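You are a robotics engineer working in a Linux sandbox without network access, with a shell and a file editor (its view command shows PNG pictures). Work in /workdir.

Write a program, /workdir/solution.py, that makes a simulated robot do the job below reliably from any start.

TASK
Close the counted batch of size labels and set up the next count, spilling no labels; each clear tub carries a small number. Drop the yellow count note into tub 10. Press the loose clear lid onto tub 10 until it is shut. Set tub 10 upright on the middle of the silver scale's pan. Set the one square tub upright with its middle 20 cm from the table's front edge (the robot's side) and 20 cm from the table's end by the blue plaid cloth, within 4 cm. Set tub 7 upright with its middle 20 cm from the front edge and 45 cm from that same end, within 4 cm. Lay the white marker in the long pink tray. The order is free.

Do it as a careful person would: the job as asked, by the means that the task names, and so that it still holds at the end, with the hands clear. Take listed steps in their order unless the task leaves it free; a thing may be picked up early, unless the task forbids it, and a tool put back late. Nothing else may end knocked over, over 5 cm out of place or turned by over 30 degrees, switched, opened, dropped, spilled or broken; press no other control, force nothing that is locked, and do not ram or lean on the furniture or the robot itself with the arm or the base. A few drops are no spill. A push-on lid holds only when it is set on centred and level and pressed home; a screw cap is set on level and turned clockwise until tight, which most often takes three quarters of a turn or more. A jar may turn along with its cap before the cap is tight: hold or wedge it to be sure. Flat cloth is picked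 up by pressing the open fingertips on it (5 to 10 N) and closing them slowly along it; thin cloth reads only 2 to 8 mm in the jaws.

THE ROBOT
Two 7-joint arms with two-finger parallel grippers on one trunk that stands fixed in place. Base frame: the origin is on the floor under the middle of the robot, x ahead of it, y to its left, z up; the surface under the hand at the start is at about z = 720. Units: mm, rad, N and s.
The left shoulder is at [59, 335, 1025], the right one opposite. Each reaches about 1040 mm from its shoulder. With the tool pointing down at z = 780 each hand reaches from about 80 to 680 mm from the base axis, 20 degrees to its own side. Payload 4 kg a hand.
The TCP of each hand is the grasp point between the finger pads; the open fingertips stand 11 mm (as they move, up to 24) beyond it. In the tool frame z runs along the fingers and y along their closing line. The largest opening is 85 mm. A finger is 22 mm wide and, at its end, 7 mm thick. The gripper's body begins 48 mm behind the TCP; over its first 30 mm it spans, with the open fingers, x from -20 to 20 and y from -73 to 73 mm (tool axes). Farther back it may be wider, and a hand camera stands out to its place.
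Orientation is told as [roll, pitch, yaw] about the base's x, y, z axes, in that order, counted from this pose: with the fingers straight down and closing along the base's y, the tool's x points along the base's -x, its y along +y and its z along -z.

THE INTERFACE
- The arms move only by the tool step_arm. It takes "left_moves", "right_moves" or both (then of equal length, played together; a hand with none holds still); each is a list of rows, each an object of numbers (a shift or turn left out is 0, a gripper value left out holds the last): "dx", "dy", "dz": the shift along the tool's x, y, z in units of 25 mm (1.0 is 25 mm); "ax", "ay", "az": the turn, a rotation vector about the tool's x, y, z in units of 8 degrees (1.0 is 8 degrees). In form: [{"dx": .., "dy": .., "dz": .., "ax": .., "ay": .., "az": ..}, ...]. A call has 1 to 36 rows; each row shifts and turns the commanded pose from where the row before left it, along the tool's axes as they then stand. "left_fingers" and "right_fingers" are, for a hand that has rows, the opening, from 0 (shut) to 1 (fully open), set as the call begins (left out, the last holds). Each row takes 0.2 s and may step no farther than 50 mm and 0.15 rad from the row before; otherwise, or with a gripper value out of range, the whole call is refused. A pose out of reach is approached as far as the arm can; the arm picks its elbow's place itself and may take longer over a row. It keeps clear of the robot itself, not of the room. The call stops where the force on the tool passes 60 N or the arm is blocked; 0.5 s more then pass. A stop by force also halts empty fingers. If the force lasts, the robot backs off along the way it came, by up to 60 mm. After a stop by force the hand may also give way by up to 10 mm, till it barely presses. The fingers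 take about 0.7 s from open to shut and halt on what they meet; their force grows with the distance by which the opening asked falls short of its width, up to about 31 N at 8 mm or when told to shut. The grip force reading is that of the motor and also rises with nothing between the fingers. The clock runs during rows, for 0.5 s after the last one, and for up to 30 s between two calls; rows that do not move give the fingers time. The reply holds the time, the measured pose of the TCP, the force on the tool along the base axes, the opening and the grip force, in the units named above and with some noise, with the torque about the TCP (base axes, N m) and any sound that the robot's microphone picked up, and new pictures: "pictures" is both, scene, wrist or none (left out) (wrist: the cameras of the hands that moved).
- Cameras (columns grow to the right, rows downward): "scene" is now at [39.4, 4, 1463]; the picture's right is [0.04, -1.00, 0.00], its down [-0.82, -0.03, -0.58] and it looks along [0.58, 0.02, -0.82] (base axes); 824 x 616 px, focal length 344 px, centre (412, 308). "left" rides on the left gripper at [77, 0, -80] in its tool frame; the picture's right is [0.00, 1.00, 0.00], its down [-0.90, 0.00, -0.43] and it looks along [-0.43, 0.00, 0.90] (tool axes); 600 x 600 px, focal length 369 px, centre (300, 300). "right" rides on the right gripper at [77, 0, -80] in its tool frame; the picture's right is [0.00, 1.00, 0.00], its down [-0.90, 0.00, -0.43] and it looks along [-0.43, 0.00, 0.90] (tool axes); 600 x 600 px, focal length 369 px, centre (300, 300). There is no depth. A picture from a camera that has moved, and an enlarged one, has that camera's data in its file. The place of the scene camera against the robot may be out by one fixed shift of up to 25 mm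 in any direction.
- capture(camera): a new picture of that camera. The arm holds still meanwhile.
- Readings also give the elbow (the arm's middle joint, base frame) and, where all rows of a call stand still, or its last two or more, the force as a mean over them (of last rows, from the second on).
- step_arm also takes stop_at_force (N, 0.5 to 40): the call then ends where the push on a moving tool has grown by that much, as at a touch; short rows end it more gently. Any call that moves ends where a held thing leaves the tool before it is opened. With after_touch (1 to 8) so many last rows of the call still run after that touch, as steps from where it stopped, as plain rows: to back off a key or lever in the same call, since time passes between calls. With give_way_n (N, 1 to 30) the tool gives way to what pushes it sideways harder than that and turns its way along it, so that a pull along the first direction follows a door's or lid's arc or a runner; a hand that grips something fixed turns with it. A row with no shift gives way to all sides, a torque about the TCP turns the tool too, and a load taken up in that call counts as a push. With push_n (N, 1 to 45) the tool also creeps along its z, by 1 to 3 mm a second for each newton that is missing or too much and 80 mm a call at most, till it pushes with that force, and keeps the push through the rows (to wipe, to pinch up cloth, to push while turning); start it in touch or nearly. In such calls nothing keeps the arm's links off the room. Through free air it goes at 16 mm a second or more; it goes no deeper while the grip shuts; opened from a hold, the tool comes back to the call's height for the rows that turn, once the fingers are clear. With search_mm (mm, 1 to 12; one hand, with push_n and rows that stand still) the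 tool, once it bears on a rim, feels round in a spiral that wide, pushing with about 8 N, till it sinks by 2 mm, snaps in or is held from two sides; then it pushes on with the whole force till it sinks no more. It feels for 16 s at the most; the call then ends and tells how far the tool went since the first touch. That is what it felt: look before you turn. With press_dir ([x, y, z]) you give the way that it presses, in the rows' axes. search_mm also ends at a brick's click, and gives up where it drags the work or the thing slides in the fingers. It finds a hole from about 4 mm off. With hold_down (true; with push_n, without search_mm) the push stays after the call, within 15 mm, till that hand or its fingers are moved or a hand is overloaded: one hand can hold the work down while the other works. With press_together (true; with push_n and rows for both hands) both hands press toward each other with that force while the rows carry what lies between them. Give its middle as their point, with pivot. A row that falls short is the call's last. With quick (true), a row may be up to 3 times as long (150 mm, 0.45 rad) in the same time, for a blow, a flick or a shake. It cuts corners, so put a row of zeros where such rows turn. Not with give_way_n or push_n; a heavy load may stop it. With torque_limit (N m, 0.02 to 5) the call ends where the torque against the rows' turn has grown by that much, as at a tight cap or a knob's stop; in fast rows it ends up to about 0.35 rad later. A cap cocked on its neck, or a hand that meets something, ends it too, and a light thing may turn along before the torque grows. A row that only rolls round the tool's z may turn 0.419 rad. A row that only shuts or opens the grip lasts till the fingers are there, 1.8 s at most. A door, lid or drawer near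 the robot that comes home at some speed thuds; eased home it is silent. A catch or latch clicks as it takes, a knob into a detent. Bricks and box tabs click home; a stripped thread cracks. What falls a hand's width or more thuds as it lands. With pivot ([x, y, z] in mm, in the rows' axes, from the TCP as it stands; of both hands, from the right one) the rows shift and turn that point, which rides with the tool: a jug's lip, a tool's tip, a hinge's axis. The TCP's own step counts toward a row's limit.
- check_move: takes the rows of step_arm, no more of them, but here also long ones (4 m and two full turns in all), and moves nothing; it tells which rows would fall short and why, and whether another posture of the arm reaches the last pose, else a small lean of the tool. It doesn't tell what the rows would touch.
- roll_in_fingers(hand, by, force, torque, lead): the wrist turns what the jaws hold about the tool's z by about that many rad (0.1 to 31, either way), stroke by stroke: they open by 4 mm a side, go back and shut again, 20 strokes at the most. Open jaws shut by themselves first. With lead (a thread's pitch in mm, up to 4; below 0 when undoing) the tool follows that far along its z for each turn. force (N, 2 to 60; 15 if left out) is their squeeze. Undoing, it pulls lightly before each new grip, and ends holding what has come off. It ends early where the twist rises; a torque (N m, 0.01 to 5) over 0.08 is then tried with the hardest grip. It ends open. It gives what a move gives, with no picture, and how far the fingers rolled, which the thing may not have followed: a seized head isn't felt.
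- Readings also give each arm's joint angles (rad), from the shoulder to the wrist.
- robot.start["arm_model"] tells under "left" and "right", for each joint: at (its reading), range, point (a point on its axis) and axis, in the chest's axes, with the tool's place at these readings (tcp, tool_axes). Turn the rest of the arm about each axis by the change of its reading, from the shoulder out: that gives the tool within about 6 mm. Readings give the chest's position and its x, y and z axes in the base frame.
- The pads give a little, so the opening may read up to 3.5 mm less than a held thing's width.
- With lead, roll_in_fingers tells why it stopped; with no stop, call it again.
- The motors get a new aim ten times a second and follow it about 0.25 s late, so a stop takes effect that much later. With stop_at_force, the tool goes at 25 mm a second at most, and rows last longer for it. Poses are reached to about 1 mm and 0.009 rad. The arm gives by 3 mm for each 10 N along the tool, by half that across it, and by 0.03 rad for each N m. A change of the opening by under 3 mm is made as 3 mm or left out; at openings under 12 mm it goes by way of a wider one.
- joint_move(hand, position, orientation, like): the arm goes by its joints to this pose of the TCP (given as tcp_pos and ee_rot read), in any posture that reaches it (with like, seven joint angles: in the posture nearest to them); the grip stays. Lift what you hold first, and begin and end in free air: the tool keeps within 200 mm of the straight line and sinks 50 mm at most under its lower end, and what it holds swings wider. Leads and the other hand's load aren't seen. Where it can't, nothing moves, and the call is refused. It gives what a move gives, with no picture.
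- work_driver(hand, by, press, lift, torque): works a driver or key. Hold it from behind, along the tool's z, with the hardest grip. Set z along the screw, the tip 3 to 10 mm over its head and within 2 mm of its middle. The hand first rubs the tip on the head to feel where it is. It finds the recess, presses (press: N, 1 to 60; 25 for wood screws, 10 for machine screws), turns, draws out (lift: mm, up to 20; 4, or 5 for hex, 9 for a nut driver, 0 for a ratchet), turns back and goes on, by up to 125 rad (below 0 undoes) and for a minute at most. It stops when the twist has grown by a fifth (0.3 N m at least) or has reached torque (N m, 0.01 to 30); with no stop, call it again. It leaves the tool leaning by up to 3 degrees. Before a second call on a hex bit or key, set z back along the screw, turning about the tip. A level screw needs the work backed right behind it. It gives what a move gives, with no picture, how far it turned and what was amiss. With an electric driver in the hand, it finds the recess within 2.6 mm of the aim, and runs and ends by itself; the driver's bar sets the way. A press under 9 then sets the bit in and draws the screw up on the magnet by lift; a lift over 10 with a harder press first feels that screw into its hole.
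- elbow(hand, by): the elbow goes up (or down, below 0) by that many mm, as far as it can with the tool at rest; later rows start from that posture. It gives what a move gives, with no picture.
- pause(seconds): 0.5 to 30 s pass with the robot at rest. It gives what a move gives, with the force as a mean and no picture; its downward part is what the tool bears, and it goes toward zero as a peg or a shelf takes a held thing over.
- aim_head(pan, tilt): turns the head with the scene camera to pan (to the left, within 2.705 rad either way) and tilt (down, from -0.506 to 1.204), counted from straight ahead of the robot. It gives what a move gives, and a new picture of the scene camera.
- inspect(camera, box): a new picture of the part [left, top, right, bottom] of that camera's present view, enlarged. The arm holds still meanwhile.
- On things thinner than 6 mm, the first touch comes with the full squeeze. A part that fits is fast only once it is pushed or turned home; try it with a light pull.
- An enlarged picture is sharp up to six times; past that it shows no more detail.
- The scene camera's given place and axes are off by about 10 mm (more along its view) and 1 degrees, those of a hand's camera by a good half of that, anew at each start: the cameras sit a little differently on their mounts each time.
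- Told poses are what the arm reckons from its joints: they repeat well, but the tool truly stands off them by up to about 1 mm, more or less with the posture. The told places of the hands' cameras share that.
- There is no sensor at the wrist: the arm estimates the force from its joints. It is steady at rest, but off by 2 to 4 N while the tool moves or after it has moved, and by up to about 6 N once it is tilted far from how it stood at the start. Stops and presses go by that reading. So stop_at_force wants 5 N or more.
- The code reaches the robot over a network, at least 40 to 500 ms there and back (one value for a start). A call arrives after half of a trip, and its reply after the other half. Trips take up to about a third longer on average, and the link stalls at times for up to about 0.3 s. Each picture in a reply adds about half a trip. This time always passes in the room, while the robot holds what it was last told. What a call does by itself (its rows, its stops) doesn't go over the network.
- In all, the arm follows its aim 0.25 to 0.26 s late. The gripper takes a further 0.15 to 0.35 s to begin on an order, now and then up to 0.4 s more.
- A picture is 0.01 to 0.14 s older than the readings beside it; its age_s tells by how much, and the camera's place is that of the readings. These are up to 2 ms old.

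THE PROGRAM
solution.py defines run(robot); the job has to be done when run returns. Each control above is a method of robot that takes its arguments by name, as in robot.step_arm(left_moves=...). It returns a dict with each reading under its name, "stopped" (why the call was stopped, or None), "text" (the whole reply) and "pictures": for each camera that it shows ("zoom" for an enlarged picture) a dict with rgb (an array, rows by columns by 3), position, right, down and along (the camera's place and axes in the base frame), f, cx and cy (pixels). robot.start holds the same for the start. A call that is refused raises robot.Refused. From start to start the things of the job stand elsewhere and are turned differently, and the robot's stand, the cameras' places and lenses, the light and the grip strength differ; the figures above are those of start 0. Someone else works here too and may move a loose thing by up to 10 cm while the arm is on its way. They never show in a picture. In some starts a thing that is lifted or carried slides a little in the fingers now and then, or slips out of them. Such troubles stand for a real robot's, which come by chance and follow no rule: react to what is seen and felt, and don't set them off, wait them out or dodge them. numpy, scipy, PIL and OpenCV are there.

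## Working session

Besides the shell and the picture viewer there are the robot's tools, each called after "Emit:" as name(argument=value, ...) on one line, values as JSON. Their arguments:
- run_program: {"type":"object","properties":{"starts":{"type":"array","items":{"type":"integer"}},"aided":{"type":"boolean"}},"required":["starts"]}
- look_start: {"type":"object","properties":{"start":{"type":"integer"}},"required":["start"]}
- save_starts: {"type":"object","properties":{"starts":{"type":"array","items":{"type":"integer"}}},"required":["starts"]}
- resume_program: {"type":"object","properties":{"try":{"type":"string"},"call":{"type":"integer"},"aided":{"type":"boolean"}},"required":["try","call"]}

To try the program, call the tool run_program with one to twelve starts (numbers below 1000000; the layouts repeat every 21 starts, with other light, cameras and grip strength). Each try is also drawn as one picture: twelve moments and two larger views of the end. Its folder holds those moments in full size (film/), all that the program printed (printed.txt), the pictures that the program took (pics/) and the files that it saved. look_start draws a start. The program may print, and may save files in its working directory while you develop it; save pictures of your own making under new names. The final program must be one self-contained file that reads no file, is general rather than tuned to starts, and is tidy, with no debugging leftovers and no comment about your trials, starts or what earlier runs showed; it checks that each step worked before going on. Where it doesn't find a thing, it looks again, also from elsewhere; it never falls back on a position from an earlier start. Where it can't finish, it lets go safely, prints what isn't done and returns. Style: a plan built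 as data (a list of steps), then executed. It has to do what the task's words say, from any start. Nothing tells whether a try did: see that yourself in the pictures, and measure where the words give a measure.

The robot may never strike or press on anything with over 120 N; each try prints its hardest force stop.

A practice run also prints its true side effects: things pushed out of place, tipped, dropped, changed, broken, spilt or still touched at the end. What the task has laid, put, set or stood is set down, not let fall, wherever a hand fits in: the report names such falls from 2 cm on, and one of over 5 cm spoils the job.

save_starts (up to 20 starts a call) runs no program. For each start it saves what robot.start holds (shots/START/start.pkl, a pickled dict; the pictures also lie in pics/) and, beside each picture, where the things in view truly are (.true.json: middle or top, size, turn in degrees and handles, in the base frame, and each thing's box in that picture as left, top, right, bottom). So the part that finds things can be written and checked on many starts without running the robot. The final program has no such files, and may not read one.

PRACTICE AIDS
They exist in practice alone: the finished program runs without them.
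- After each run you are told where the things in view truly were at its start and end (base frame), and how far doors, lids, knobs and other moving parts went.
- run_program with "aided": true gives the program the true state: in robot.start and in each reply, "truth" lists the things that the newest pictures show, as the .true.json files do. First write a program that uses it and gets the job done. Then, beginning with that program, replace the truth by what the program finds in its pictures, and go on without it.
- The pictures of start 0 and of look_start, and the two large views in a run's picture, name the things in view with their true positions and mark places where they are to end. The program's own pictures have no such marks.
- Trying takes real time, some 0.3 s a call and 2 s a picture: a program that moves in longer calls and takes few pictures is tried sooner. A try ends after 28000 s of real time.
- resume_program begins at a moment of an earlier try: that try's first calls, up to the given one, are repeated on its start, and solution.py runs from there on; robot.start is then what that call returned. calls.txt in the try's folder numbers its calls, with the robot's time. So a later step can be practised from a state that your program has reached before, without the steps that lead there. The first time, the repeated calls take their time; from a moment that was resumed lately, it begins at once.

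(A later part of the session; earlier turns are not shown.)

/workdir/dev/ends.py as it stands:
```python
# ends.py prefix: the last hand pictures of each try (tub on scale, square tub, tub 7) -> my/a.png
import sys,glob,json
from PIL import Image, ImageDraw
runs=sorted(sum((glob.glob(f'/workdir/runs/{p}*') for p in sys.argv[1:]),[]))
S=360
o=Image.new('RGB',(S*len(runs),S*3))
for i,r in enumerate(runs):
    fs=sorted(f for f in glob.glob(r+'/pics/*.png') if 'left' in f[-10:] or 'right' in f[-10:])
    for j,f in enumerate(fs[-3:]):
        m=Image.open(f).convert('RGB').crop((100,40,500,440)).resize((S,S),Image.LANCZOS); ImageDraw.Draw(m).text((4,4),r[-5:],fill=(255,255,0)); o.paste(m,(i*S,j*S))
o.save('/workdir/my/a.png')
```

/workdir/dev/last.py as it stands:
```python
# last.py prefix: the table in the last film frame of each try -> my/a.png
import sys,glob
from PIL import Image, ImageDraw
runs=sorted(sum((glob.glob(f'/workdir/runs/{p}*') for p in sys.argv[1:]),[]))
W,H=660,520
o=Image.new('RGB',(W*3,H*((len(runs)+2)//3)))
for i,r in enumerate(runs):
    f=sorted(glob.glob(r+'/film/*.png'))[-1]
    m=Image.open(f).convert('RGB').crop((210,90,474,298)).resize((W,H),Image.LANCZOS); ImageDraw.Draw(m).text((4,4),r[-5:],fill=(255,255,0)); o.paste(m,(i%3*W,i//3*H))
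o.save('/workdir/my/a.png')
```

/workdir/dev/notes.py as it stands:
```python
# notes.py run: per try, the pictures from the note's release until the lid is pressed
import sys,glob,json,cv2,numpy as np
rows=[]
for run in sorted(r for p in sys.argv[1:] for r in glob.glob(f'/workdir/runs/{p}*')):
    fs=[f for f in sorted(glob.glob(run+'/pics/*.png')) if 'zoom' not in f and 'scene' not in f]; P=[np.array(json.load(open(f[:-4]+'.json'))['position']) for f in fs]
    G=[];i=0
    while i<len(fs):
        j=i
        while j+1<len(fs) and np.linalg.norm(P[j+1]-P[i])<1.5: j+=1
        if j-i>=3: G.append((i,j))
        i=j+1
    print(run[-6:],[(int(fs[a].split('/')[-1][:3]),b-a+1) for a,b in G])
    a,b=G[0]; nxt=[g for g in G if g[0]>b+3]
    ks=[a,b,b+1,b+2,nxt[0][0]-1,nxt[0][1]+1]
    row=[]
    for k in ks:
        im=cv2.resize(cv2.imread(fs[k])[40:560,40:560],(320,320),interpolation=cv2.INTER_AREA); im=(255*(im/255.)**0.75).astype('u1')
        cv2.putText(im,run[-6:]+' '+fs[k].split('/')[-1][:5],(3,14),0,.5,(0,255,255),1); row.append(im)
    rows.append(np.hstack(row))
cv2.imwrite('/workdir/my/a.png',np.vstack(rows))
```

View /workdir/my/a.png

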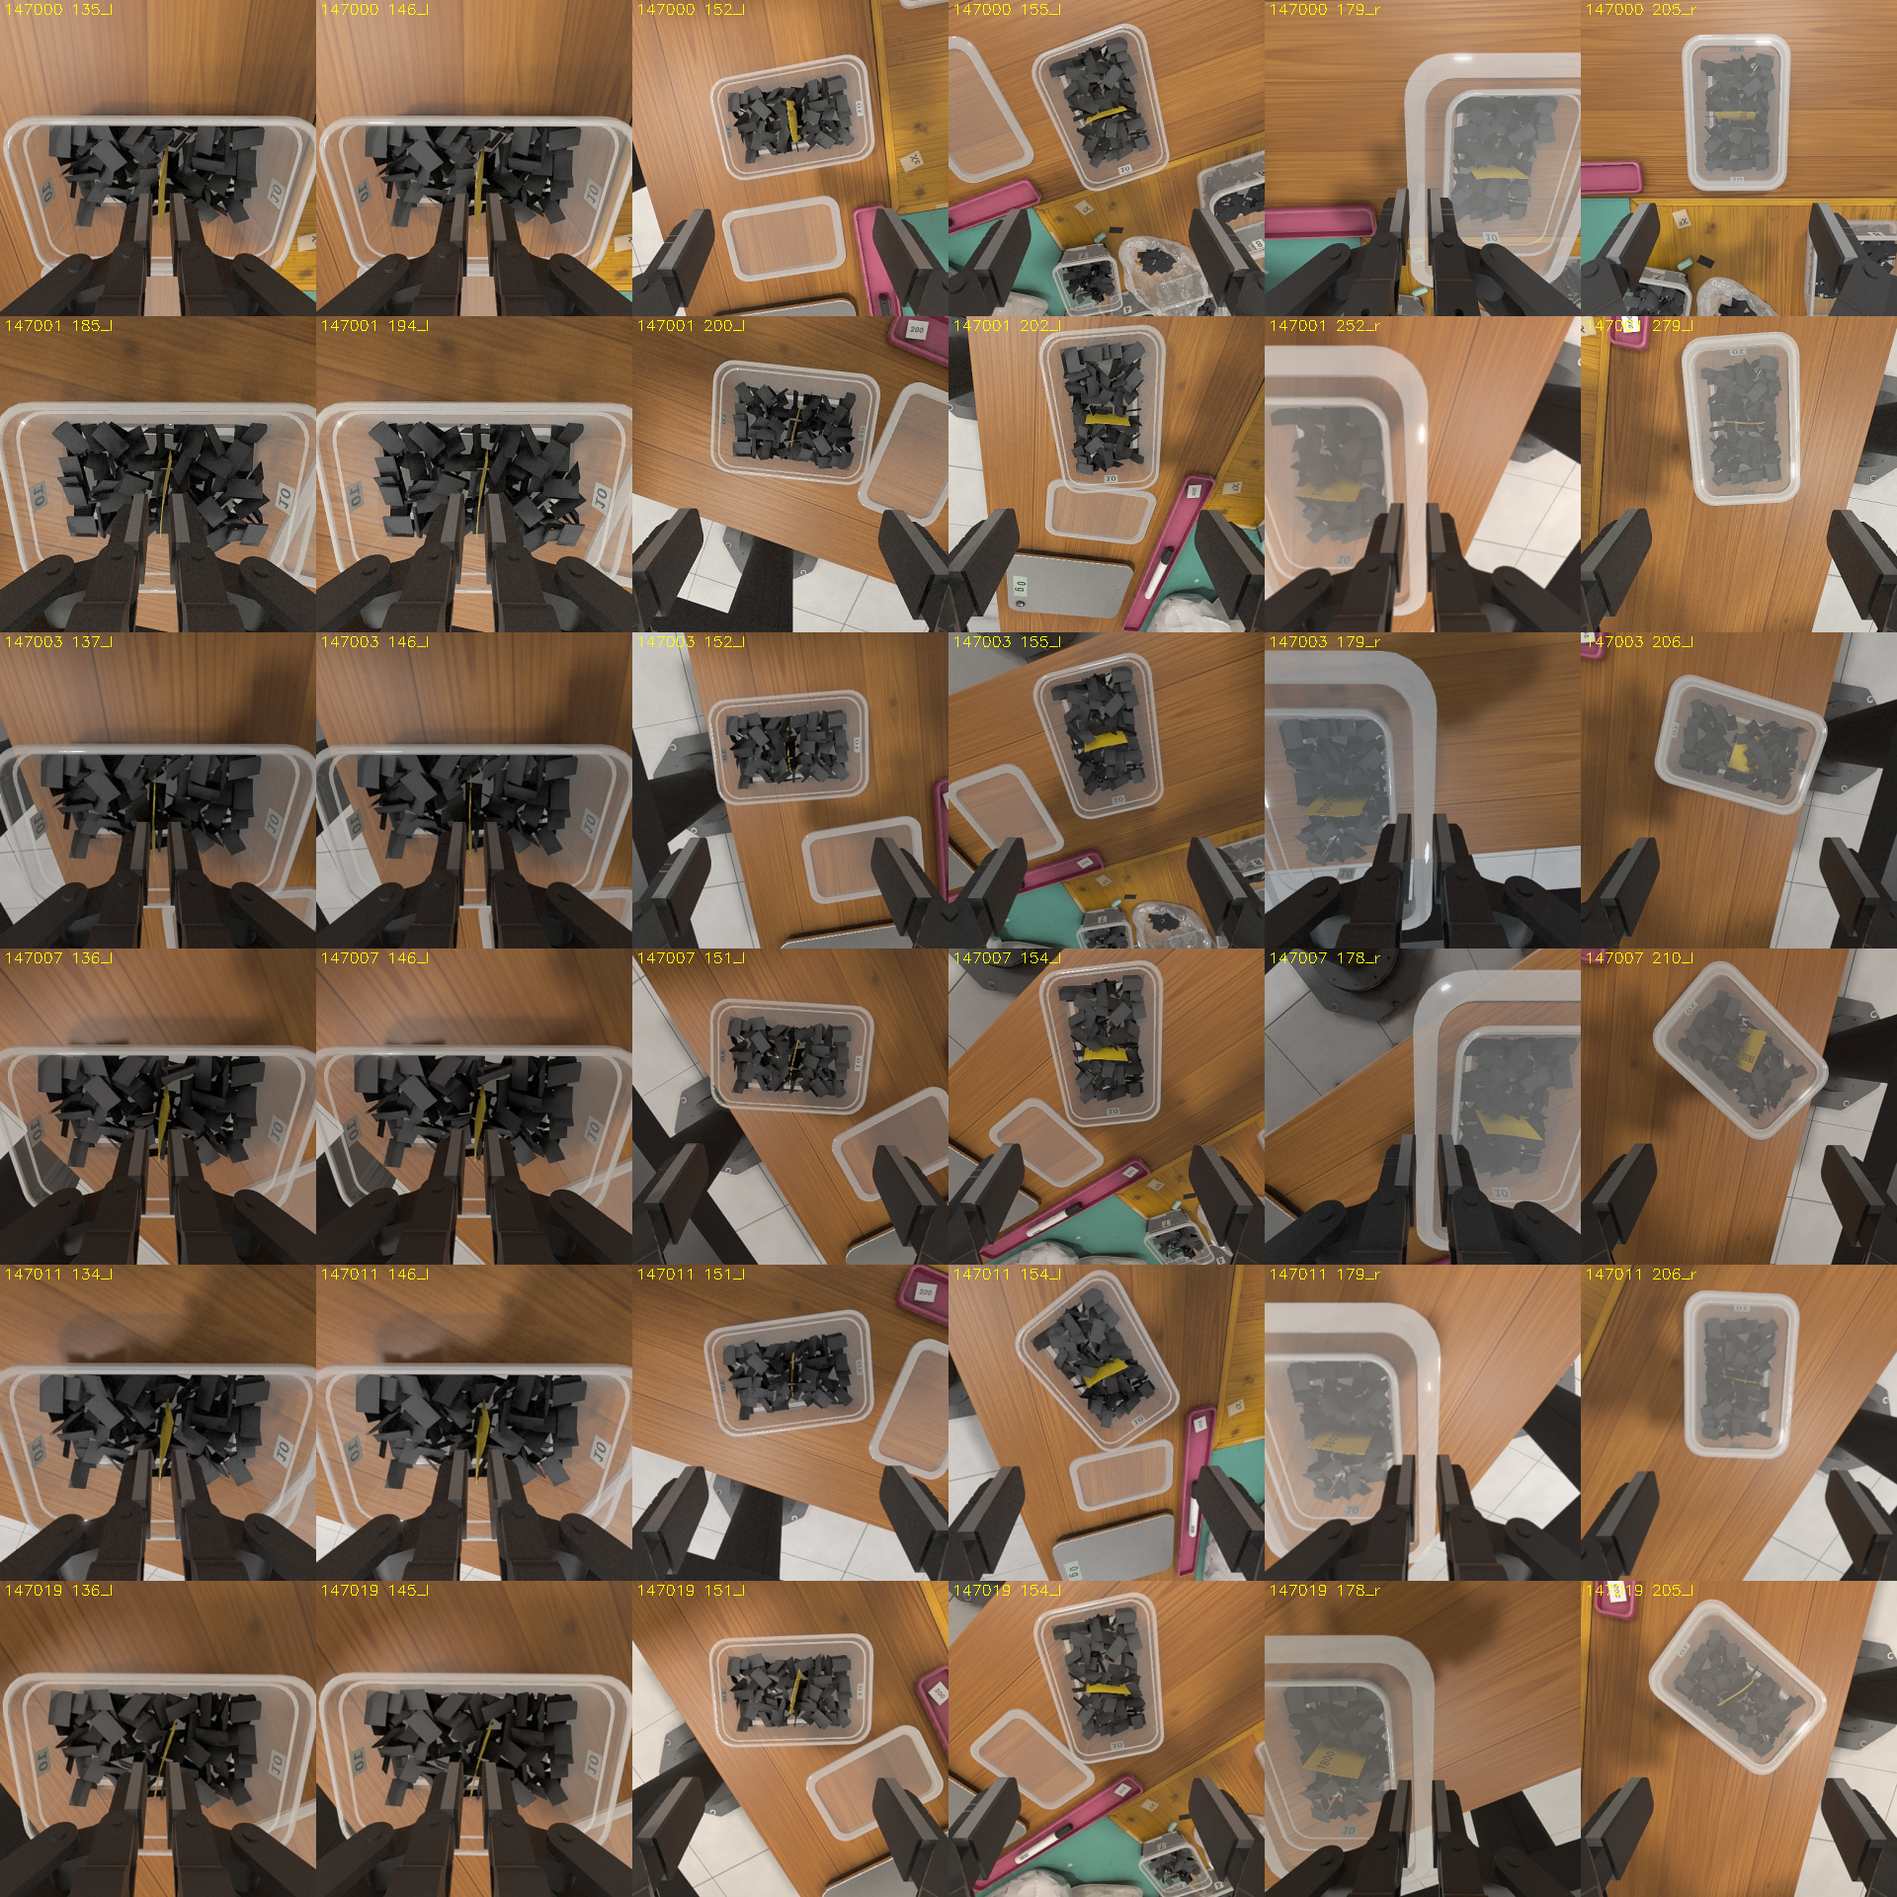

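Emit:
run_program(starts=[147002,147005,147006,147009,147012,147018])

```text
start 147002: the program ran to its end; ended at 572 s after 319 calls; force stops 0; side effects: none; picture: runs/115_start147002/film.png
truly, at the start (base frame, mm): count note middle [540.0, 260.0, 721.0], its own corners [[511.0, 273.0, 722.0], [526.0, 232.0, 722.0], [569.0, 247.0, 720.0], [554.0, 288.0, 720.0]], 100% lying open; number 10 tub middle [502.0, 44.0, 749.0], turned 12.0 degrees; kitchen scale pan top [488.0, -300.0, 738.0], turned -90.0 degrees; marker pen middle [734.0, 8.0, 727.0], turned -37.0 degrees; pen tray top [616.0, -240.0, 724.0], turned -90.0 degrees; number 7 tub middle [828.0, -84.0, 742.0], turned -101.0 degrees; square number 8 tub middle [750.0, 206.0, 756.0], turned -90.0 degrees; kitchen scale middle [470.0, -300.0, 729.0], turned -90.0 degrees; kitchen scale tare button middle [384.0, -355.0, 739.0], slid to -0.0 (shut 0.0, open 2.0); tub lid middle [500.0, -120.0, 723.0], turned -90.0 degrees; long pink tray middle [616.0, -240.0, 725.0], turned -90.0 degrees; xxxl size label middle [692.0, 182.0, 728.0], its own corners [[698.0, 194.0, 730.0], [686.0, 193.0, 725.0], [685.0, 170.0, 726.0], [698.0, 170.0, 733.0]], 100% lying open; xxxl size label middle [698.0, 174.0, 729.0], its own corners [[694.0, 187.0, 727.0], [707.0, 185.0, 731.0], [703.0, 161.0, 731.0], [690.0, 163.0, 728.0]], 100% lying open; xxxl size label middle [700.0, 214.0, 729.0], its own corners [[709.0, 224.0, 730.0], [695.0, 227.0, 729.0], [691.0, 203.0, 728.0], [704.0, 201.0, 730.0]], 100% lying open; xxxl size label middle [699.0, 176.0, 728.0], its own corners [[709.0, 167.0, 730.0], [712.0, 181.0, 730.0], [690.0, 185.0, 725.0], [687.0, 172.0, 725.0]], 100% lying open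; xxl size label middle [701.0, 198.0, 727.0], its own corners [[703.0, 184.0, 726.0], [690.0, 190.0, 725.0], [699.0, 212.0, 728.0], [712.0, 206.0, 728.0]], 100% lying open
truly, at the end (base frame, mm): count note middle [471.0, -340.0, 743.0], its own corners [[495.0, -361.0, 744.0], [494.0, -317.0, 744.0], [448.0, -318.0, 743.0], [449.0, -362.0, 743.0]], 100% lying open; number 10 tub middle [486.0, -297.0, 767.0], turned 1.0 degrees; kitchen scale pan top [488.0, -300.0, 738.0], turned -90.0 degrees; marker pen middle [616.0, -242.0, 731.0], turned 1.0 degrees; pen tray top [616.0, -240.0, 724.0], turned -90.0 degrees; number 7 tub middle [531.0, 50.0, 742.0], turned -101.0 degrees; square number 8 tub middle [534.0, 298.0, 756.0], turned -90.0 degrees; tub lid middle [486.0, -297.0, 795.0], turned 180.0 degrees; kitchen scale tare button middle [384.0, -355.0, 739.0], slid to -0.0 (shut 0.0, open 2.0); xxxl size label middle [499.0, 348.0, 728.0], its own corners [[488.0, 357.0, 726.0], [486.0, 343.0, 728.0], [509.0, 339.0, 729.0], [512.0, 352.0, 728.0]], 100% lying open; xxxl size label middle [517.0, 352.0, 729.0], its own corners [[504.0, 359.0, 729.0], [505.0, 345.0, 730.0], [529.0, 346.0, 728.0], [528.0, 360.0, 727.0]], 100% lying open; xxxl size label middle [482.0, 335.0, 727.0], its own corners [[487.0, 348.0, 725.0], [473.0, 345.0, 725.0], [477.0, 322.0, 727.0], [491.0, 324.0, 728.0]], 100% lying open; xxxl size label middle [489.0, 329.0, 730.0], its own corners [[492.0, 315.0, 731.0], [502.0, 325.0, 732.0], [485.0, 342.0, 728.0], [476.0, 332.0, 728.0]], 100% lying open; xxxl size label middle [512.0, 339.0, 730.0], its own corners [[526.0, 337.0, 730.0], [518.0, 326.0, 729.0], [499.0, 340.0, 731.0], [507.0, 351.0, 732.0]], 100% lying open; xxxl size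 label middle [535.0, 349.0, 730.0], its own corners [[547.0, 356.0, 729.0], [535.0, 362.0, 726.0], [524.0, 341.0, 730.0], [536.0, 336.0, 734.0]], 100% lying open; xxxl size label middle [498.0, 326.0, 729.0], its own corners [[507.0, 315.0, 729.0], [512.0, 329.0, 730.0], [489.0, 336.0, 728.0], [485.0, 322.0, 729.0]], 100% lying open
truly, parts that move: kitchen scale tare button slides from 0 (shut) to 2 (open) mm: -0 at the start, -0 to -0 on the way, -0 at the end
All steps are done.

start 147005: the program ran to its end; ended at 727 s after 344 calls; force stops 0; side effects: none; picture: runs/115_start147005/film.png
truly, at the start (base frame, mm): count note middle [540.0, 210.0, 721.0], its own corners [[511.0, 223.0, 722.0], [526.0, 182.0, 722.0], [569.0, 197.0, 720.0], [554.0, 238.0, 720.0]], 100% lying open; number 10 tub middle [495.0, -28.0, 749.0], turned -91.0 degrees; kitchen scale pan top [488.0, -350.0, 738.0], turned -90.0 degrees; marker pen middle [734.0, -42.0, 727.0], turned -37.0 degrees; pen tray top [625.0, -285.0, 724.0], turned -90.0 degrees; number 7 tub middle [828.0, -134.0, 742.0], turned -101.0 degrees; square number 8 tub middle [750.0, 156.0, 756.0], turned -90.0 degrees; kitchen scale middle [470.0, -350.0, 729.0], turned -90.0 degrees; tub lid middle [500.0, -170.0, 723.0], turned -90.0 degrees; long pink tray middle [625.0, -285.0, 725.0], turned -90.0 degrees; xxxl size label middle [692.0, 132.0, 728.0], its own corners [[698.0, 144.0, 730.0], [686.0, 143.0, 725.0], [685.0, 120.0, 726.0], [698.0, 120.0, 733.0]], 100% lying open; xxxl size label middle [700.0, 164.0, 729.0], its own corners [[709.0, 174.0, 730.0], [695.0, 177.0, 729.0], [691.0, 153.0, 728.0], [704.0, 151.0, 730.0]], 100% lying open; xxxl size label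 middle [698.0, 124.0, 729.0], its own corners [[694.0, 137.0, 727.0], [707.0, 135.0, 731.0], [703.0, 111.0, 731.0], [690.0, 113.0, 728.0]], 100% lying open; kitchen scale tare button middle [384.0, -405.0, 739.0], slid to -0.0 (shut 0.0, open 2.0); xxxl size label middle [707.0, 158.0, 731.0], its own corners [[699.0, 147.0, 732.0], [693.0, 159.0, 732.0], [715.0, 169.0, 730.0], [721.0, 156.0, 730.0]], 100% lying open; xxxl size label middle [697.0, 193.0, 727.0], its own corners [[703.0, 206.0, 725.0], [689.0, 204.0, 725.0], [692.0, 180.0, 727.0], [706.0, 182.0, 728.0]], 100% lying open
truly, at the end (base frame, mm): count note middle [530.0, -344.0, 752.0], its own corners [[554.0, -326.0, 743.0], [515.0, -318.0, 760.0], [507.0, -363.0, 762.0], [546.0, -371.0, 745.0]], 100% lying open; number 10 tub middle [490.0, -351.0, 767.0], turned -90.0 degrees; kitchen scale pan top [488.0, -350.0, 738.0], turned -90.0 degrees; marker pen middle [628.0, -286.0, 731.0], turned 1.0 degrees; pen tray top [627.0, -285.0, 724.0], turned -90.0 degrees; number 7 tub middle [532.0, 2.0, 742.0], turned -101.0 degrees; square number 8 tub middle [533.0, 248.0, 756.0], turned -90.0 degrees; tub lid middle [489.0, -351.0, 796.0], turned -90.0 degrees; kitchen scale tare button middle [384.0, -405.0, 739.0], slid to -0.0 (shut 0.0, open 2.0); kitchen scale middle [470.0, -350.0, 729.0], turned -90.0 degrees; xxxl size label middle [497.0, 298.0, 728.0], its own corners [[487.0, 307.0, 726.0], [484.0, 294.0, 727.0], [508.0, 289.0, 729.0], [511.0, 302.0, 728.0]], 100% lying open; xxxl size label middle [515.0, 303.0, 729.0], its own corners [[503.0, 309.0, 729.0], [503.0, 295.0, 730.0], [527.0, 296.0, 729.0], [526.0, 310.0, 727.0]], 100% lying open; xxxl size label middle [481.0, 285.0, 727.0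], its own corners [[486.0, 298.0, 725.0], [472.0, 296.0, 725.0], [476.0, 272.0, 727.0], [490.0, 274.0, 728.0]], 100% lying open; xxxl size label middle [511.0, 289.0, 730.0], its own corners [[525.0, 288.0, 730.0], [517.0, 276.0, 729.0], [497.0, 290.0, 731.0], [505.0, 301.0, 732.0]], 100% lying open; xxxl size label middle [488.0, 279.0, 730.0], its own corners [[491.0, 265.0, 731.0], [501.0, 275.0, 732.0], [484.0, 292.0, 728.0], [474.0, 282.0, 728.0]], 100% lying open; xxxl size label middle [502.0, 290.0, 726.0], its own corners [[490.0, 297.0, 726.0], [490.0, 283.0, 726.0], [514.0, 283.0, 726.0], [514.0, 297.0, 726.0]], 100% lying open
truly, parts that move: kitchen scale tare button slides from 0 (shut) to 2 (open) mm: -0 at the start, -0 to -0 on the way, -0 at the end
press the lid onto tub 10: what the right hand held has left its fingers
All steps are done.

start 147006: the program ran to its end; ended at 622 s after 337 calls; force stops 0; side effects: none; picture: runs/115_start147006/film.png
truly, at the start (base frame, mm): count note middle [540.0, 260.0, 721.0], its own corners [[511.0, 273.0, 722.0], [526.0, 232.0, 722.0], [569.0, 247.0, 720.0], [554.0, 288.0, 720.0]], 100% lying open; number 10 tub middle [474.0, 54.0, 749.0], turned -67.0 degrees; kitchen scale pan top [488.0, -300.0, 738.0], turned -90.0 degrees; marker pen middle [734.0, 8.0, 727.0], turned -37.0 degrees; pen tray top [625.0, -235.0, 724.0], turned -90.0 degrees; number 7 tub middle [828.0, -84.0, 742.0], turned -101.0 degrees; work table top [715.0, -350.0, 720.0], turned -90.0 degrees; square number 8 tub middle [750.0, 206.0, 756.0], turned -90.0 degrees; tub lid middle [500.0, -120.0, 723.0], turned -90.0 degrees; long pink tray middle [625.0, -235.0, 725.0], turned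 -90.0 degrees; count slip middle [626.0, -53.0, 724.0], its own corners [[615.0, -45.0, 725.0], [620.0, -66.0, 725.0], [638.0, -62.0, 725.0], [633.0, -40.0, 725.0]], 100% lying open; kitchen scale middle [470.0, -300.0, 729.0], turned -90.0 degrees; tape tag middle [683.0, -40.0, 721.0], turned -72.0 degrees; xxxl size label middle [692.0, 182.0, 728.0], its own corners [[698.0, 194.0, 730.0], [686.0, 193.0, 725.0], [685.0, 170.0, 726.0], [698.0, 170.0, 733.0]], 100% lying open; xxxl size label middle [698.0, 174.0, 729.0], its own corners [[694.0, 187.0, 727.0], [707.0, 185.0, 731.0], [703.0, 161.0, 731.0], [690.0, 163.0, 728.0]], 100% lying open; xxxl size label middle [700.0, 214.0, 729.0], its own corners [[709.0, 224.0, 730.0], [695.0, 227.0, 729.0], [691.0, 203.0, 728.0], [704.0, 201.0, 730.0]], 100% lying open
truly, at the end (base frame, mm): count note middle [510.0, -295.0, 743.0], its own corners [[528.0, -269.0, 744.0], [484.0, -276.0, 744.0], [492.0, -321.0, 742.0], [535.0, -314.0, 742.0]], 100% lying open; number 10 tub middle [488.0, -300.0, 767.0], turned -90.0 degrees; kitchen scale pan top [488.0, -300.0, 738.0], turned -90.0 degrees; marker pen middle [624.0, -236.0, 731.0], turned 0.0 degrees; pen tray top [623.0, -235.0, 724.0], turned -91.0 degrees; number 7 tub middle [532.0, 50.0, 742.0], turned -101.0 degrees; work table top [715.0, -350.0, 720.0], turned -90.0 degrees; square number 8 tub middle [532.0, 298.0, 756.0], turned -90.0 degrees; tub lid middle [488.0, -300.0, 795.0], turned -90.0 degrees; kitchen scale tare button middle [384.0, -355.0, 739.0], slid to -0.0 (shut 0.0, open 2.0); xxxl size label middle [496.0, 347.0, 728.0], its own corners [[486.0, 356.0, 727.0], [483.0, 343.0, 728.0], [507.0, 338.0, 729.0], [509.0, 351.0, 729.0]],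 100% lying open; xxxl size label middle [514.0, 352.0, 729.0], its own corners [[501.0, 358.0, 730.0], [502.0, 344.0, 730.0], [526.0, 345.0, 728.0], [525.0, 359.0, 728.0]], 100% lying open; xxxl size label middle [500.0, 343.0, 727.0], its own corners [[513.0, 337.0, 728.0], [501.0, 329.0, 727.0], [488.0, 349.0, 726.0], [500.0, 357.0, 726.0]], 100% lying open; xxxl size label middle [479.0, 333.0, 727.0], its own corners [[484.0, 346.0, 725.0], [470.0, 344.0, 725.0], [474.0, 320.0, 727.0], [488.0, 323.0, 728.0]], 100% lying open; xxxl size label middle [487.0, 328.0, 730.0], its own corners [[491.0, 315.0, 731.0], [500.0, 325.0, 731.0], [483.0, 342.0, 728.0], [473.0, 331.0, 728.0]], 100% lying open; xxxl size label middle [511.0, 339.0, 731.0], its own corners [[525.0, 338.0, 729.0], [517.0, 327.0, 729.0], [497.0, 341.0, 731.0], [506.0, 352.0, 732.0]], 100% lying open
truly, parts that move: kitchen scale tare button slides from 0 (shut) to 2 (open) mm: -0 at the start, -0 to -0 on the way, -0 at the end
lay the marker in the tray: what the right hand held has left its fingers
All steps are done.

start 147009: the program ran to its end; ended at 607 s after 315 calls; force stops 0; side effects: none; picture: runs/115_start147009/film.png
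truly, at the start (base frame, mm): count note middle [540.0, 210.0, 721.0], its own corners [[511.0, 223.0, 722.0], [526.0, 182.0, 722.0], [569.0, 197.0, 720.0], [554.0, 238.0, 720.0]], 100% lying open; number 10 tub middle [507.0, -11.0, 749.0], turned 4.0 degrees; kitchen scale pan top [488.0, -350.0, 738.0], turned -90.0 degrees; marker pen middle [734.0, -42.0, 727.0], turned -37.0 degrees; pen tray top [625.0, -285.0, 724.0], turned -90.0 degrees; number 7 tub middle [828.0, -134.0, 742.0], turned -101.0 degrees; square number 8 tub middle [750.0, 156.0, 756.0], turned -90.0 degrees; kitchen scale middle [470.0, -350.0, 729.0], turned -90.0 degrees; tub lid middle [500.0, -170.0, 723.0], turned -90.0 degrees; long pink tray middle [625.0, -285.0, 725.0], turned -90.0 degrees; kitchen scale tare button middle [384.0, -405.0, 739.0], slid to -0.0 (shut 0.0, open 2.0); count slip middle [626.0, -103.0, 724.0], its own corners [[615.0, -95.0, 725.0], [620.0, -116.0, 725.0], [638.0, -112.0, 725.0], [633.0, -90.0, 725.0]], 100% lying open; tape tag middle [683.0, -90.0, 721.0], turned -72.0 degrees; filled mailing bag middle [720.0, -463.0, 765.0]; eraser middle [754.0, -88.0, 723.0], turned -57.0 degrees; xxxl size label middle [692.0, 132.0, 728.0], its own corners [[698.0, 144.0, 730.0], [686.0, 143.0, 725.0], [685.0, 120.0, 726.0], [698.0, 120.0, 733.0]], 100% lying open
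truly, at the end (base frame, mm): count note middle [486.0, -358.0, 743.0], its own corners [[456.0, -368.0, 742.0], [475.0, -328.0, 742.0], [516.0, -348.0, 742.0], [498.0, -388.0, 742.0]], 100% lying open; number 10 tub middle [490.0, -350.0, 767.0], turned -1.0 degrees; kitchen scale pan top [488.0, -350.0, 738.0], turned -90.0 degrees; marker pen middle [627.0, -286.0, 731.0], turned 0.0 degrees; pen tray top [626.0, -285.0, 724.0], turned -90.0 degrees; number 7 tub middle [532.0, 2.0, 742.0], turned -101.0 degrees; square number 8 tub middle [531.0, 249.0, 756.0], turned -90.0 degrees; tub lid middle [490.0, -350.0, 795.0], turned 180.0 degrees; kitchen scale tare button middle [384.0, -405.0, 739.0], slid to -0.0 (shut 0.0, open 2.0); kitchen scale middle [470.0, -350.0, 729.0], turned -90.0 degrees; xxxl size label middle [495.0, 299.0, 728.0], its own corners [[485.0, 308.0, 726.0], [482.0, 294.0, 728.0], [506.0, 290.0, 729.0], [508.0, 304.0, 728.0]], 100% lying open; xxxl size label middle [513.0, 304.0, 729.0], its own corners [[501.0, 310.0, 729.0], [501.0, 296.0, 730.0], [525.0, 298.0, 728.0], [524.0, 312.0, 727.0]], 100% lying open; xxxl size label middle [479.0, 286.0, 727.0], its own corners [[484.0, 299.0, 725.0], [470.0, 296.0, 725.0], [474.0, 273.0, 727.0], [488.0, 275.0, 728.0]], 100% lying open; xxxl size label middle [509.0, 290.0, 730.0], its own corners [[523.0, 289.0, 730.0], [515.0, 277.0, 729.0], [495.0, 291.0, 731.0], [503.0, 302.0, 732.0]], 100% lying open; xxxl size label middle [486.0, 280.0, 730.0], its own corners [[490.0, 267.0, 731.0], [499.0, 277.0, 732.0], [482.0, 293.0, 728.0], [473.0, 283.0, 728.0]], 100% lying open; xxxl size label middle [500.0, 291.0, 726.0], its own corners [[488.0, 298.0, 726.0], [488.0, 284.0, 726.0], [512.0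, 284.0, 726.0], [512.0, 298.0, 726.0]], 100% lying open
truly, parts that move: kitchen scale tare button slides from 0 (shut) to 2 (open) mm: -0 at the start, -0 to -0 on the way, -0 at the end
All steps are done.

start 147012: the program ran to its end; ended at 547 s after 312 calls; force stops 0; side effects: none; picture: runs/115_start147012/film.png
truly, at the start (base frame, mm): count note middle [490.0, 260.0, 721.0], its own corners [[461.0, 273.0, 722.0], [476.0, 232.0, 722.0], [519.0, 247.0, 720.0], [504.0, 288.0, 720.0]], 100% lying open; number 10 tub middle [438.0, 46.0, 749.0], turned 71.0 degrees; kitchen scale pan top [438.0, -300.0, 738.0], turned -90.0 degrees; marker pen middle [684.0, 8.0, 727.0], turned -37.0 degrees; pen tray top [576.0, -235.0, 724.0], turned -90.0 degrees; number 7 tub middle [778.0, -84.0, 742.0], turned -101.0 degrees; square number 8 tub middle [699.0, 207.0, 756.0], turned -90.0 degrees; xxxl size label middle [647.0, 243.0, 727.0], its own corners [[653.0, 256.0, 725.0], [639.0, 254.0, 725.0], [642.0, 230.0, 727.0], [656.0, 232.0, 728.0]], 100% lying open; xxxl size label middle [655.0, 236.0, 730.0], its own corners [[659.0, 222.0, 731.0], [668.0, 232.0, 733.0], [652.0, 249.0, 728.0], [642.0, 239.0, 728.0]], 100% lying open; xxxl size label middle [650.0, 214.0, 729.0], its own corners [[659.0, 224.0, 730.0], [645.0, 227.0, 729.0], [641.0, 203.0, 728.0], [654.0, 201.0, 730.0]], 100% lying open; xxxl size label middle [650.0, 233.0, 726.0], its own corners [[662.0, 225.0, 726.0], [649.0, 219.0, 728.0], [639.0, 240.0, 725.0], [652.0, 246.0, 726.0]], 100% lying open; xxxl size label middle [657.0, 208.0, 731.0], its own corners [[649.0, 197.0, 732.0], [643.0, 210.0, 732.0], [665.0, 219.0, 730.0], [671.0, 206.0, 730.0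]], 100% lying open; xxxl size label middle [642.0, 182.0, 728.0], its own corners [[648.0, 194.0, 730.0], [636.0, 194.0, 725.0], [635.0, 170.0, 726.0], [648.0, 170.0, 733.0]], 100% lying open; xxxl size label middle [664.0, 256.0, 728.0], its own corners [[653.0, 265.0, 727.0], [650.0, 251.0, 728.0], [674.0, 247.0, 729.0], [677.0, 260.0, 728.0]], 100% lying open; xxxl size label middle [663.0, 234.0, 729.0], its own corners [[672.0, 224.0, 729.0], [677.0, 237.0, 730.0], [654.0, 244.0, 728.0], [650.0, 231.0, 729.0]], 100% lying open; xxxl size label middle [661.0, 207.0, 732.0], its own corners [[648.0, 205.0, 733.0], [657.0, 194.0, 734.0], [675.0, 210.0, 730.0], [665.0, 221.0, 731.0]], 100% lying open
truly, at the end (base frame, mm): number 10 tub middle [436.0, -302.0, 767.0], turned 91.0 degrees; kitchen scale pan top [438.0, -300.0, 738.0], turned -90.0 degrees; marker pen middle [575.0, -235.0, 731.0], turned -1.0 degrees; pen tray top [574.0, -235.0, 724.0], turned -90.0 degrees; number 7 tub middle [481.0, 51.0, 742.0], turned -101.0 degrees; square number 8 tub middle [483.0, 298.0, 756.0], turned -90.0 degrees; tub lid middle [436.0, -302.0, 795.0], turned -90.0 degrees; kitchen scale tare button middle [334.0, -355.0, 739.0], slid to -0.0 (shut 0.0, open 2.0); xxxl size label middle [465.0, 353.0, 729.0], its own corners [[453.0, 359.0, 729.0], [454.0, 345.0, 730.0], [478.0, 346.0, 729.0], [477.0, 360.0, 727.0]], 100% lying open; xxxl size label middle [447.0, 348.0, 728.0], its own corners [[437.0, 357.0, 726.0], [434.0, 343.0, 728.0], [458.0, 339.0, 729.0], [460.0, 352.0, 728.0]], 100% lying open; xxxl size label middle [461.0, 339.0, 730.0], its own corners [[475.0, 337.0, 730.0], [467.0, 326.0, 729.0], [447.0, 340.0, 731.0], [455.0, 351.0, 732.0]], 100%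 lying open; xxxl size label middle [486.0, 346.0, 730.0], its own corners [[495.0, 357.0, 729.0], [481.0, 359.0, 725.0], [477.0, 336.0, 731.0], [490.0, 334.0, 736.0]], 100% lying open; xxxl size label middle [431.0, 335.0, 727.0], its own corners [[436.0, 348.0, 725.0], [422.0, 345.0, 725.0], [426.0, 322.0, 727.0], [440.0, 324.0, 728.0]], 100% lying open; xxxl size label middle [452.0, 340.0, 726.0], its own corners [[440.0, 347.0, 726.0], [440.0, 333.0, 726.0], [464.0, 333.0, 726.0], [464.0, 347.0, 726.0]], 100% lying open; xxxl size label middle [497.0, 352.0, 729.0], its own corners [[505.0, 362.0, 727.0], [510.0, 350.0, 732.0], [488.0, 341.0, 732.0], [483.0, 353.0, 726.0]], 100% lying open; xxxl size label middle [438.0, 328.0, 730.0], its own corners [[442.0, 315.0, 731.0], [451.0, 325.0, 732.0], [434.0, 342.0, 728.0], [425.0, 332.0, 728.0]], 100% lying open
truly, parts that move: kitchen scale tare button slides from 0 (shut) to 2 (open) mm: -0 at the start, -0 to -0 on the way, -0 at the end
All steps are done.

start 147018: the program ran to its end; ended at 1000 s after 516 calls; force stops 0; side effects: none; picture: runs/115_start147018/film.png
truly, at the start (base frame, mm): count note middle [540.0, 310.0, 721.0], its own corners [[511.0, 323.0, 722.0], [526.0, 282.0, 722.0], [569.0, 297.0, 720.0], [554.0, 338.0, 720.0]], 100% lying open; number 10 tub middle [487.0, 102.0, 749.0], turned -87.0 degrees; kitchen scale pan top [488.0, -250.0, 738.0], turned -90.0 degrees; marker pen middle [734.0, 58.0, 727.0], turned -37.0 degrees; pen tray top [625.0, -185.0, 724.0], turned -90.0 degrees; number 7 tub middle [828.0, -34.0, 742.0], turned -101.0 degrees; square number 8 tub middle [750.0, 256.0, 756.0], turned -90.0 degrees; tub lid middle [500.0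, -70.0, 723.0], turned -90.0 degrees; kitchen scale middle [470.0, -250.0, 729.0], turned -90.0 degrees; kitchen scale tare button middle [384.0, -305.0, 739.0], slid to -0.0 (shut 0.0, open 2.0); xxxl size label middle [692.0, 232.0, 728.0], its own corners [[699.0, 244.0, 730.0], [686.0, 243.0, 725.0], [685.0, 220.0, 726.0], [698.0, 220.0, 733.0]], 100% lying open; xxxl size label middle [700.0, 264.0, 729.0], its own corners [[709.0, 274.0, 730.0], [695.0, 277.0, 729.0], [691.0, 253.0, 728.0], [704.0, 251.0, 730.0]], 100% lying open; xxxl size label middle [698.0, 224.0, 729.0], its own corners [[694.0, 237.0, 727.0], [707.0, 235.0, 731.0], [703.0, 211.0, 731.0], [690.0, 213.0, 728.0]], 100% lying open; long pink tray middle [625.0, -185.0, 725.0], turned -90.0 degrees; xxxl size label middle [698.0, 293.0, 727.0], its own corners [[703.0, 306.0, 725.0], [689.0, 304.0, 725.0], [692.0, 280.0, 727.0], [706.0, 282.0, 728.0]], 100% lying open; xxxl size label middle [707.0, 258.0, 731.0], its own corners [[699.0, 247.0, 732.0], [693.0, 259.0, 732.0], [715.0, 269.0, 730.0], [721.0, 256.0, 730.0]], 100% lying open
truly, at the end (base frame, mm): count note middle [490.0, -250.0, 743.0], its own corners [[492.0, -282.0, 746.0], [522.0, -250.0, 745.0], [488.0, -219.0, 742.0], [458.0, -251.0, 742.0]], 100% lying open; number 10 tub middle [486.0, -248.0, 767.0], turned -90.0 degrees; marker pen middle [621.0, -188.0, 731.0], turned 0.0 degrees; pen tray top [620.0, -185.0, 724.0], turned -90.0 degrees; number 7 tub middle [531.0, 101.0, 742.0], turned -101.0 degrees; square number 8 tub middle [533.0, 350.0, 756.0], turned -90.0 degrees; xxxl size label middle [497.0, 400.0, 728.0], its own corners [[487.0, 409.0, 726.0], [484.0, 395.0, 727.0], [508.0, 390.0, 729.0], [511.0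, 404.0, 728.0]], 100% lying open; xxxl size label middle [481.0, 387.0, 727.0], its own corners [[486.0, 400.0, 725.0], [472.0, 397.0, 725.0], [476.0, 374.0, 727.0], [490.0, 376.0, 728.0]], 100% lying open; xxxl size label middle [488.0, 381.0, 730.0], its own corners [[491.0, 368.0, 731.0], [501.0, 378.0, 732.0], [484.0, 394.0, 728.0], [474.0, 384.0, 728.0]], 100% lying open; xxxl size label middle [515.0, 404.0, 729.0], its own corners [[503.0, 411.0, 729.0], [504.0, 397.0, 730.0], [528.0, 398.0, 728.0], [527.0, 412.0, 727.0]], 100% lying open; xxxl size label middle [501.0, 395.0, 727.0], its own corners [[514.0, 389.0, 728.0], [502.0, 382.0, 727.0], [489.0, 402.0, 726.0], [501.0, 409.0, 726.0]], 100% lying open; xxxl size label middle [511.0, 391.0, 730.0], its own corners [[525.0, 389.0, 730.0], [517.0, 378.0, 729.0], [497.0, 392.0, 731.0], [505.0, 403.0, 732.0]], 100% lying open; xxxl size label middle [502.0, 392.0, 726.0], its own corners [[490.0, 399.0, 726.0], [490.0, 385.0, 726.0], [514.0, 384.0, 726.0], [514.0, 398.0, 726.0]], 100% lying open; xxxl size label middle [484.0, 376.0, 726.0], its own corners [[495.0, 368.0, 726.0], [482.0, 362.0, 728.0], [472.0, 384.0, 725.0], [485.0, 390.0, 726.0]], 100% lying open; xxxl size label middle [497.0, 377.0, 729.0], its own corners [[506.0, 367.0, 729.0], [510.0, 381.0, 730.0], [487.0, 388.0, 728.0], [483.0, 374.0, 729.0]], 100% lying open; xxxl size label middle [500.0, 376.0, 728.0], its own corners [[487.0, 370.0, 729.0], [499.0, 362.0, 729.0], [513.0, 381.0, 729.0], [501.0, 389.0, 729.0]], 100% lying open
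truly, parts that move: kitchen scale tare button slides from 0 (shut) to 2 (open) mm: -0 at the start, -0 to -0 on the way, -0 at the end
set tub 10 on the scale: tub 10 with its lid is no longer where it was
set tub 10 on the scale: tub 10 with its lid is no longer where it was
set tub 10 on the scale: tub 10 with its lid is no longer where it was
lay the marker in the tray: the marker is not to be seen
All steps are done.
```

```bash
cd /workdir; python3 dev/ends.py 115; cp my/a.png my/ends115.png; python3 dev/last.py 115; cp my/a.png my/last115.png; python3 dev/loose.py 115; cp my/a.png my/loose115.png; python3 dev/notes.py 115; cp my/a.png my/notes115.png; ls runs/115_start147018/pics | grep png | tr '\n' ' '
```

```text
6 runs 3 blobs
147002 [(134, 6), (147, 5), (200, 7), (237, 5), (276, 5)]
147005 [(136, 5), (213, 5), (243, 5), (282, 5), (293, 5), (304, 5)]
147006 [(160, 5), (212, 5), (244, 5), (283, 5), (294, 5)]
147009 [(136, 5), (191, 5), (222, 5), (261, 5), (272, 5)]
147012 [(133, 5), (187, 5), (219, 5), (258, 5), (269, 5)]
147018 [(145, 5), (196, 5), (225, 5), (272, 5), (283, 5), (293, 5), (304, 5), (484, 5)]
000_left.png 000_right.png 000_scene.png 005_left.png 009_left.png 013_left.png 016_left.png 020_left.png 023_left.png 027_right.png 031_right.png 035_right.png 038_right.png 042_right.png 045_right.png 048_right.png 051_right.png 055_right.png 063_left.png 085_right.png 087_right.png 090_right.png 094_right.png 098_left.png 100_left.png 101_zoom.png 105_left.png 111_left.png 122_left.png 137_left.png 145_left.png 147_left.png 149_left.png 152_left.png 154_left.png 159_left.png 162_left.png 165_left.png 168_left.png 173_left.png 185_left.png 196_left.png 199_left.png 201_left.png 203_left.png 205_left.png 211_left.png 214_left.png 225_left.png 228_left.png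 230_left.png 232_left.png 234_left.png 242_right.png 246_left.png 251_right.png 272_right.png 274_right.png 276_right.png 278_right.png 281_right.png 283_right.png 285_right.png 287_right.png 289_right.png 291_right.png 293_right.png 296_right.png 298_right.png 300_right.png 302_right.png 304_right.png 306_right.png 308_right.png 311_right.png 313_right.png 317_right.png 320_right.png 322_right.png 325_right.png 329_right.png 331_right.png 334_right.png 337_right.png 339_right.png 342_right.png 345_right.png 347_right.png 351_left.png 354_left.png 369_left.png 373_left.png 376_left.png 377_zoom.png 382_right.png 400_left.png 403_right.png 405_right.png 409_right.png 412_right.png 415_left.png 418_left.png 421_left.png 424_left.png 427_left.png 430_left.png 433_right.png 436_right.png 439_right.png 442_right.png 445_right.png 447_right.png 450_right.png 454_right.png 456_right.png 459_right.png 462_right.png 464_right.png 467_right.png 484_right.png 486_right.png 488_right.png 490_right.png 492_right.png 496_right.png 498_right.png 501_left.png 504_left.png 508_right.png 510_right.png 513_right.png 516_left.png 519_left.png 522_left.png 525_left.png 528_left.png 530_left.png 534_right.png 537_right.png 540_right.png 543_right.png 546_right.png 548_right.png 551_right.png 554_right.png 557_right.png 559_right.png 563_left.png 566_left.png 
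```

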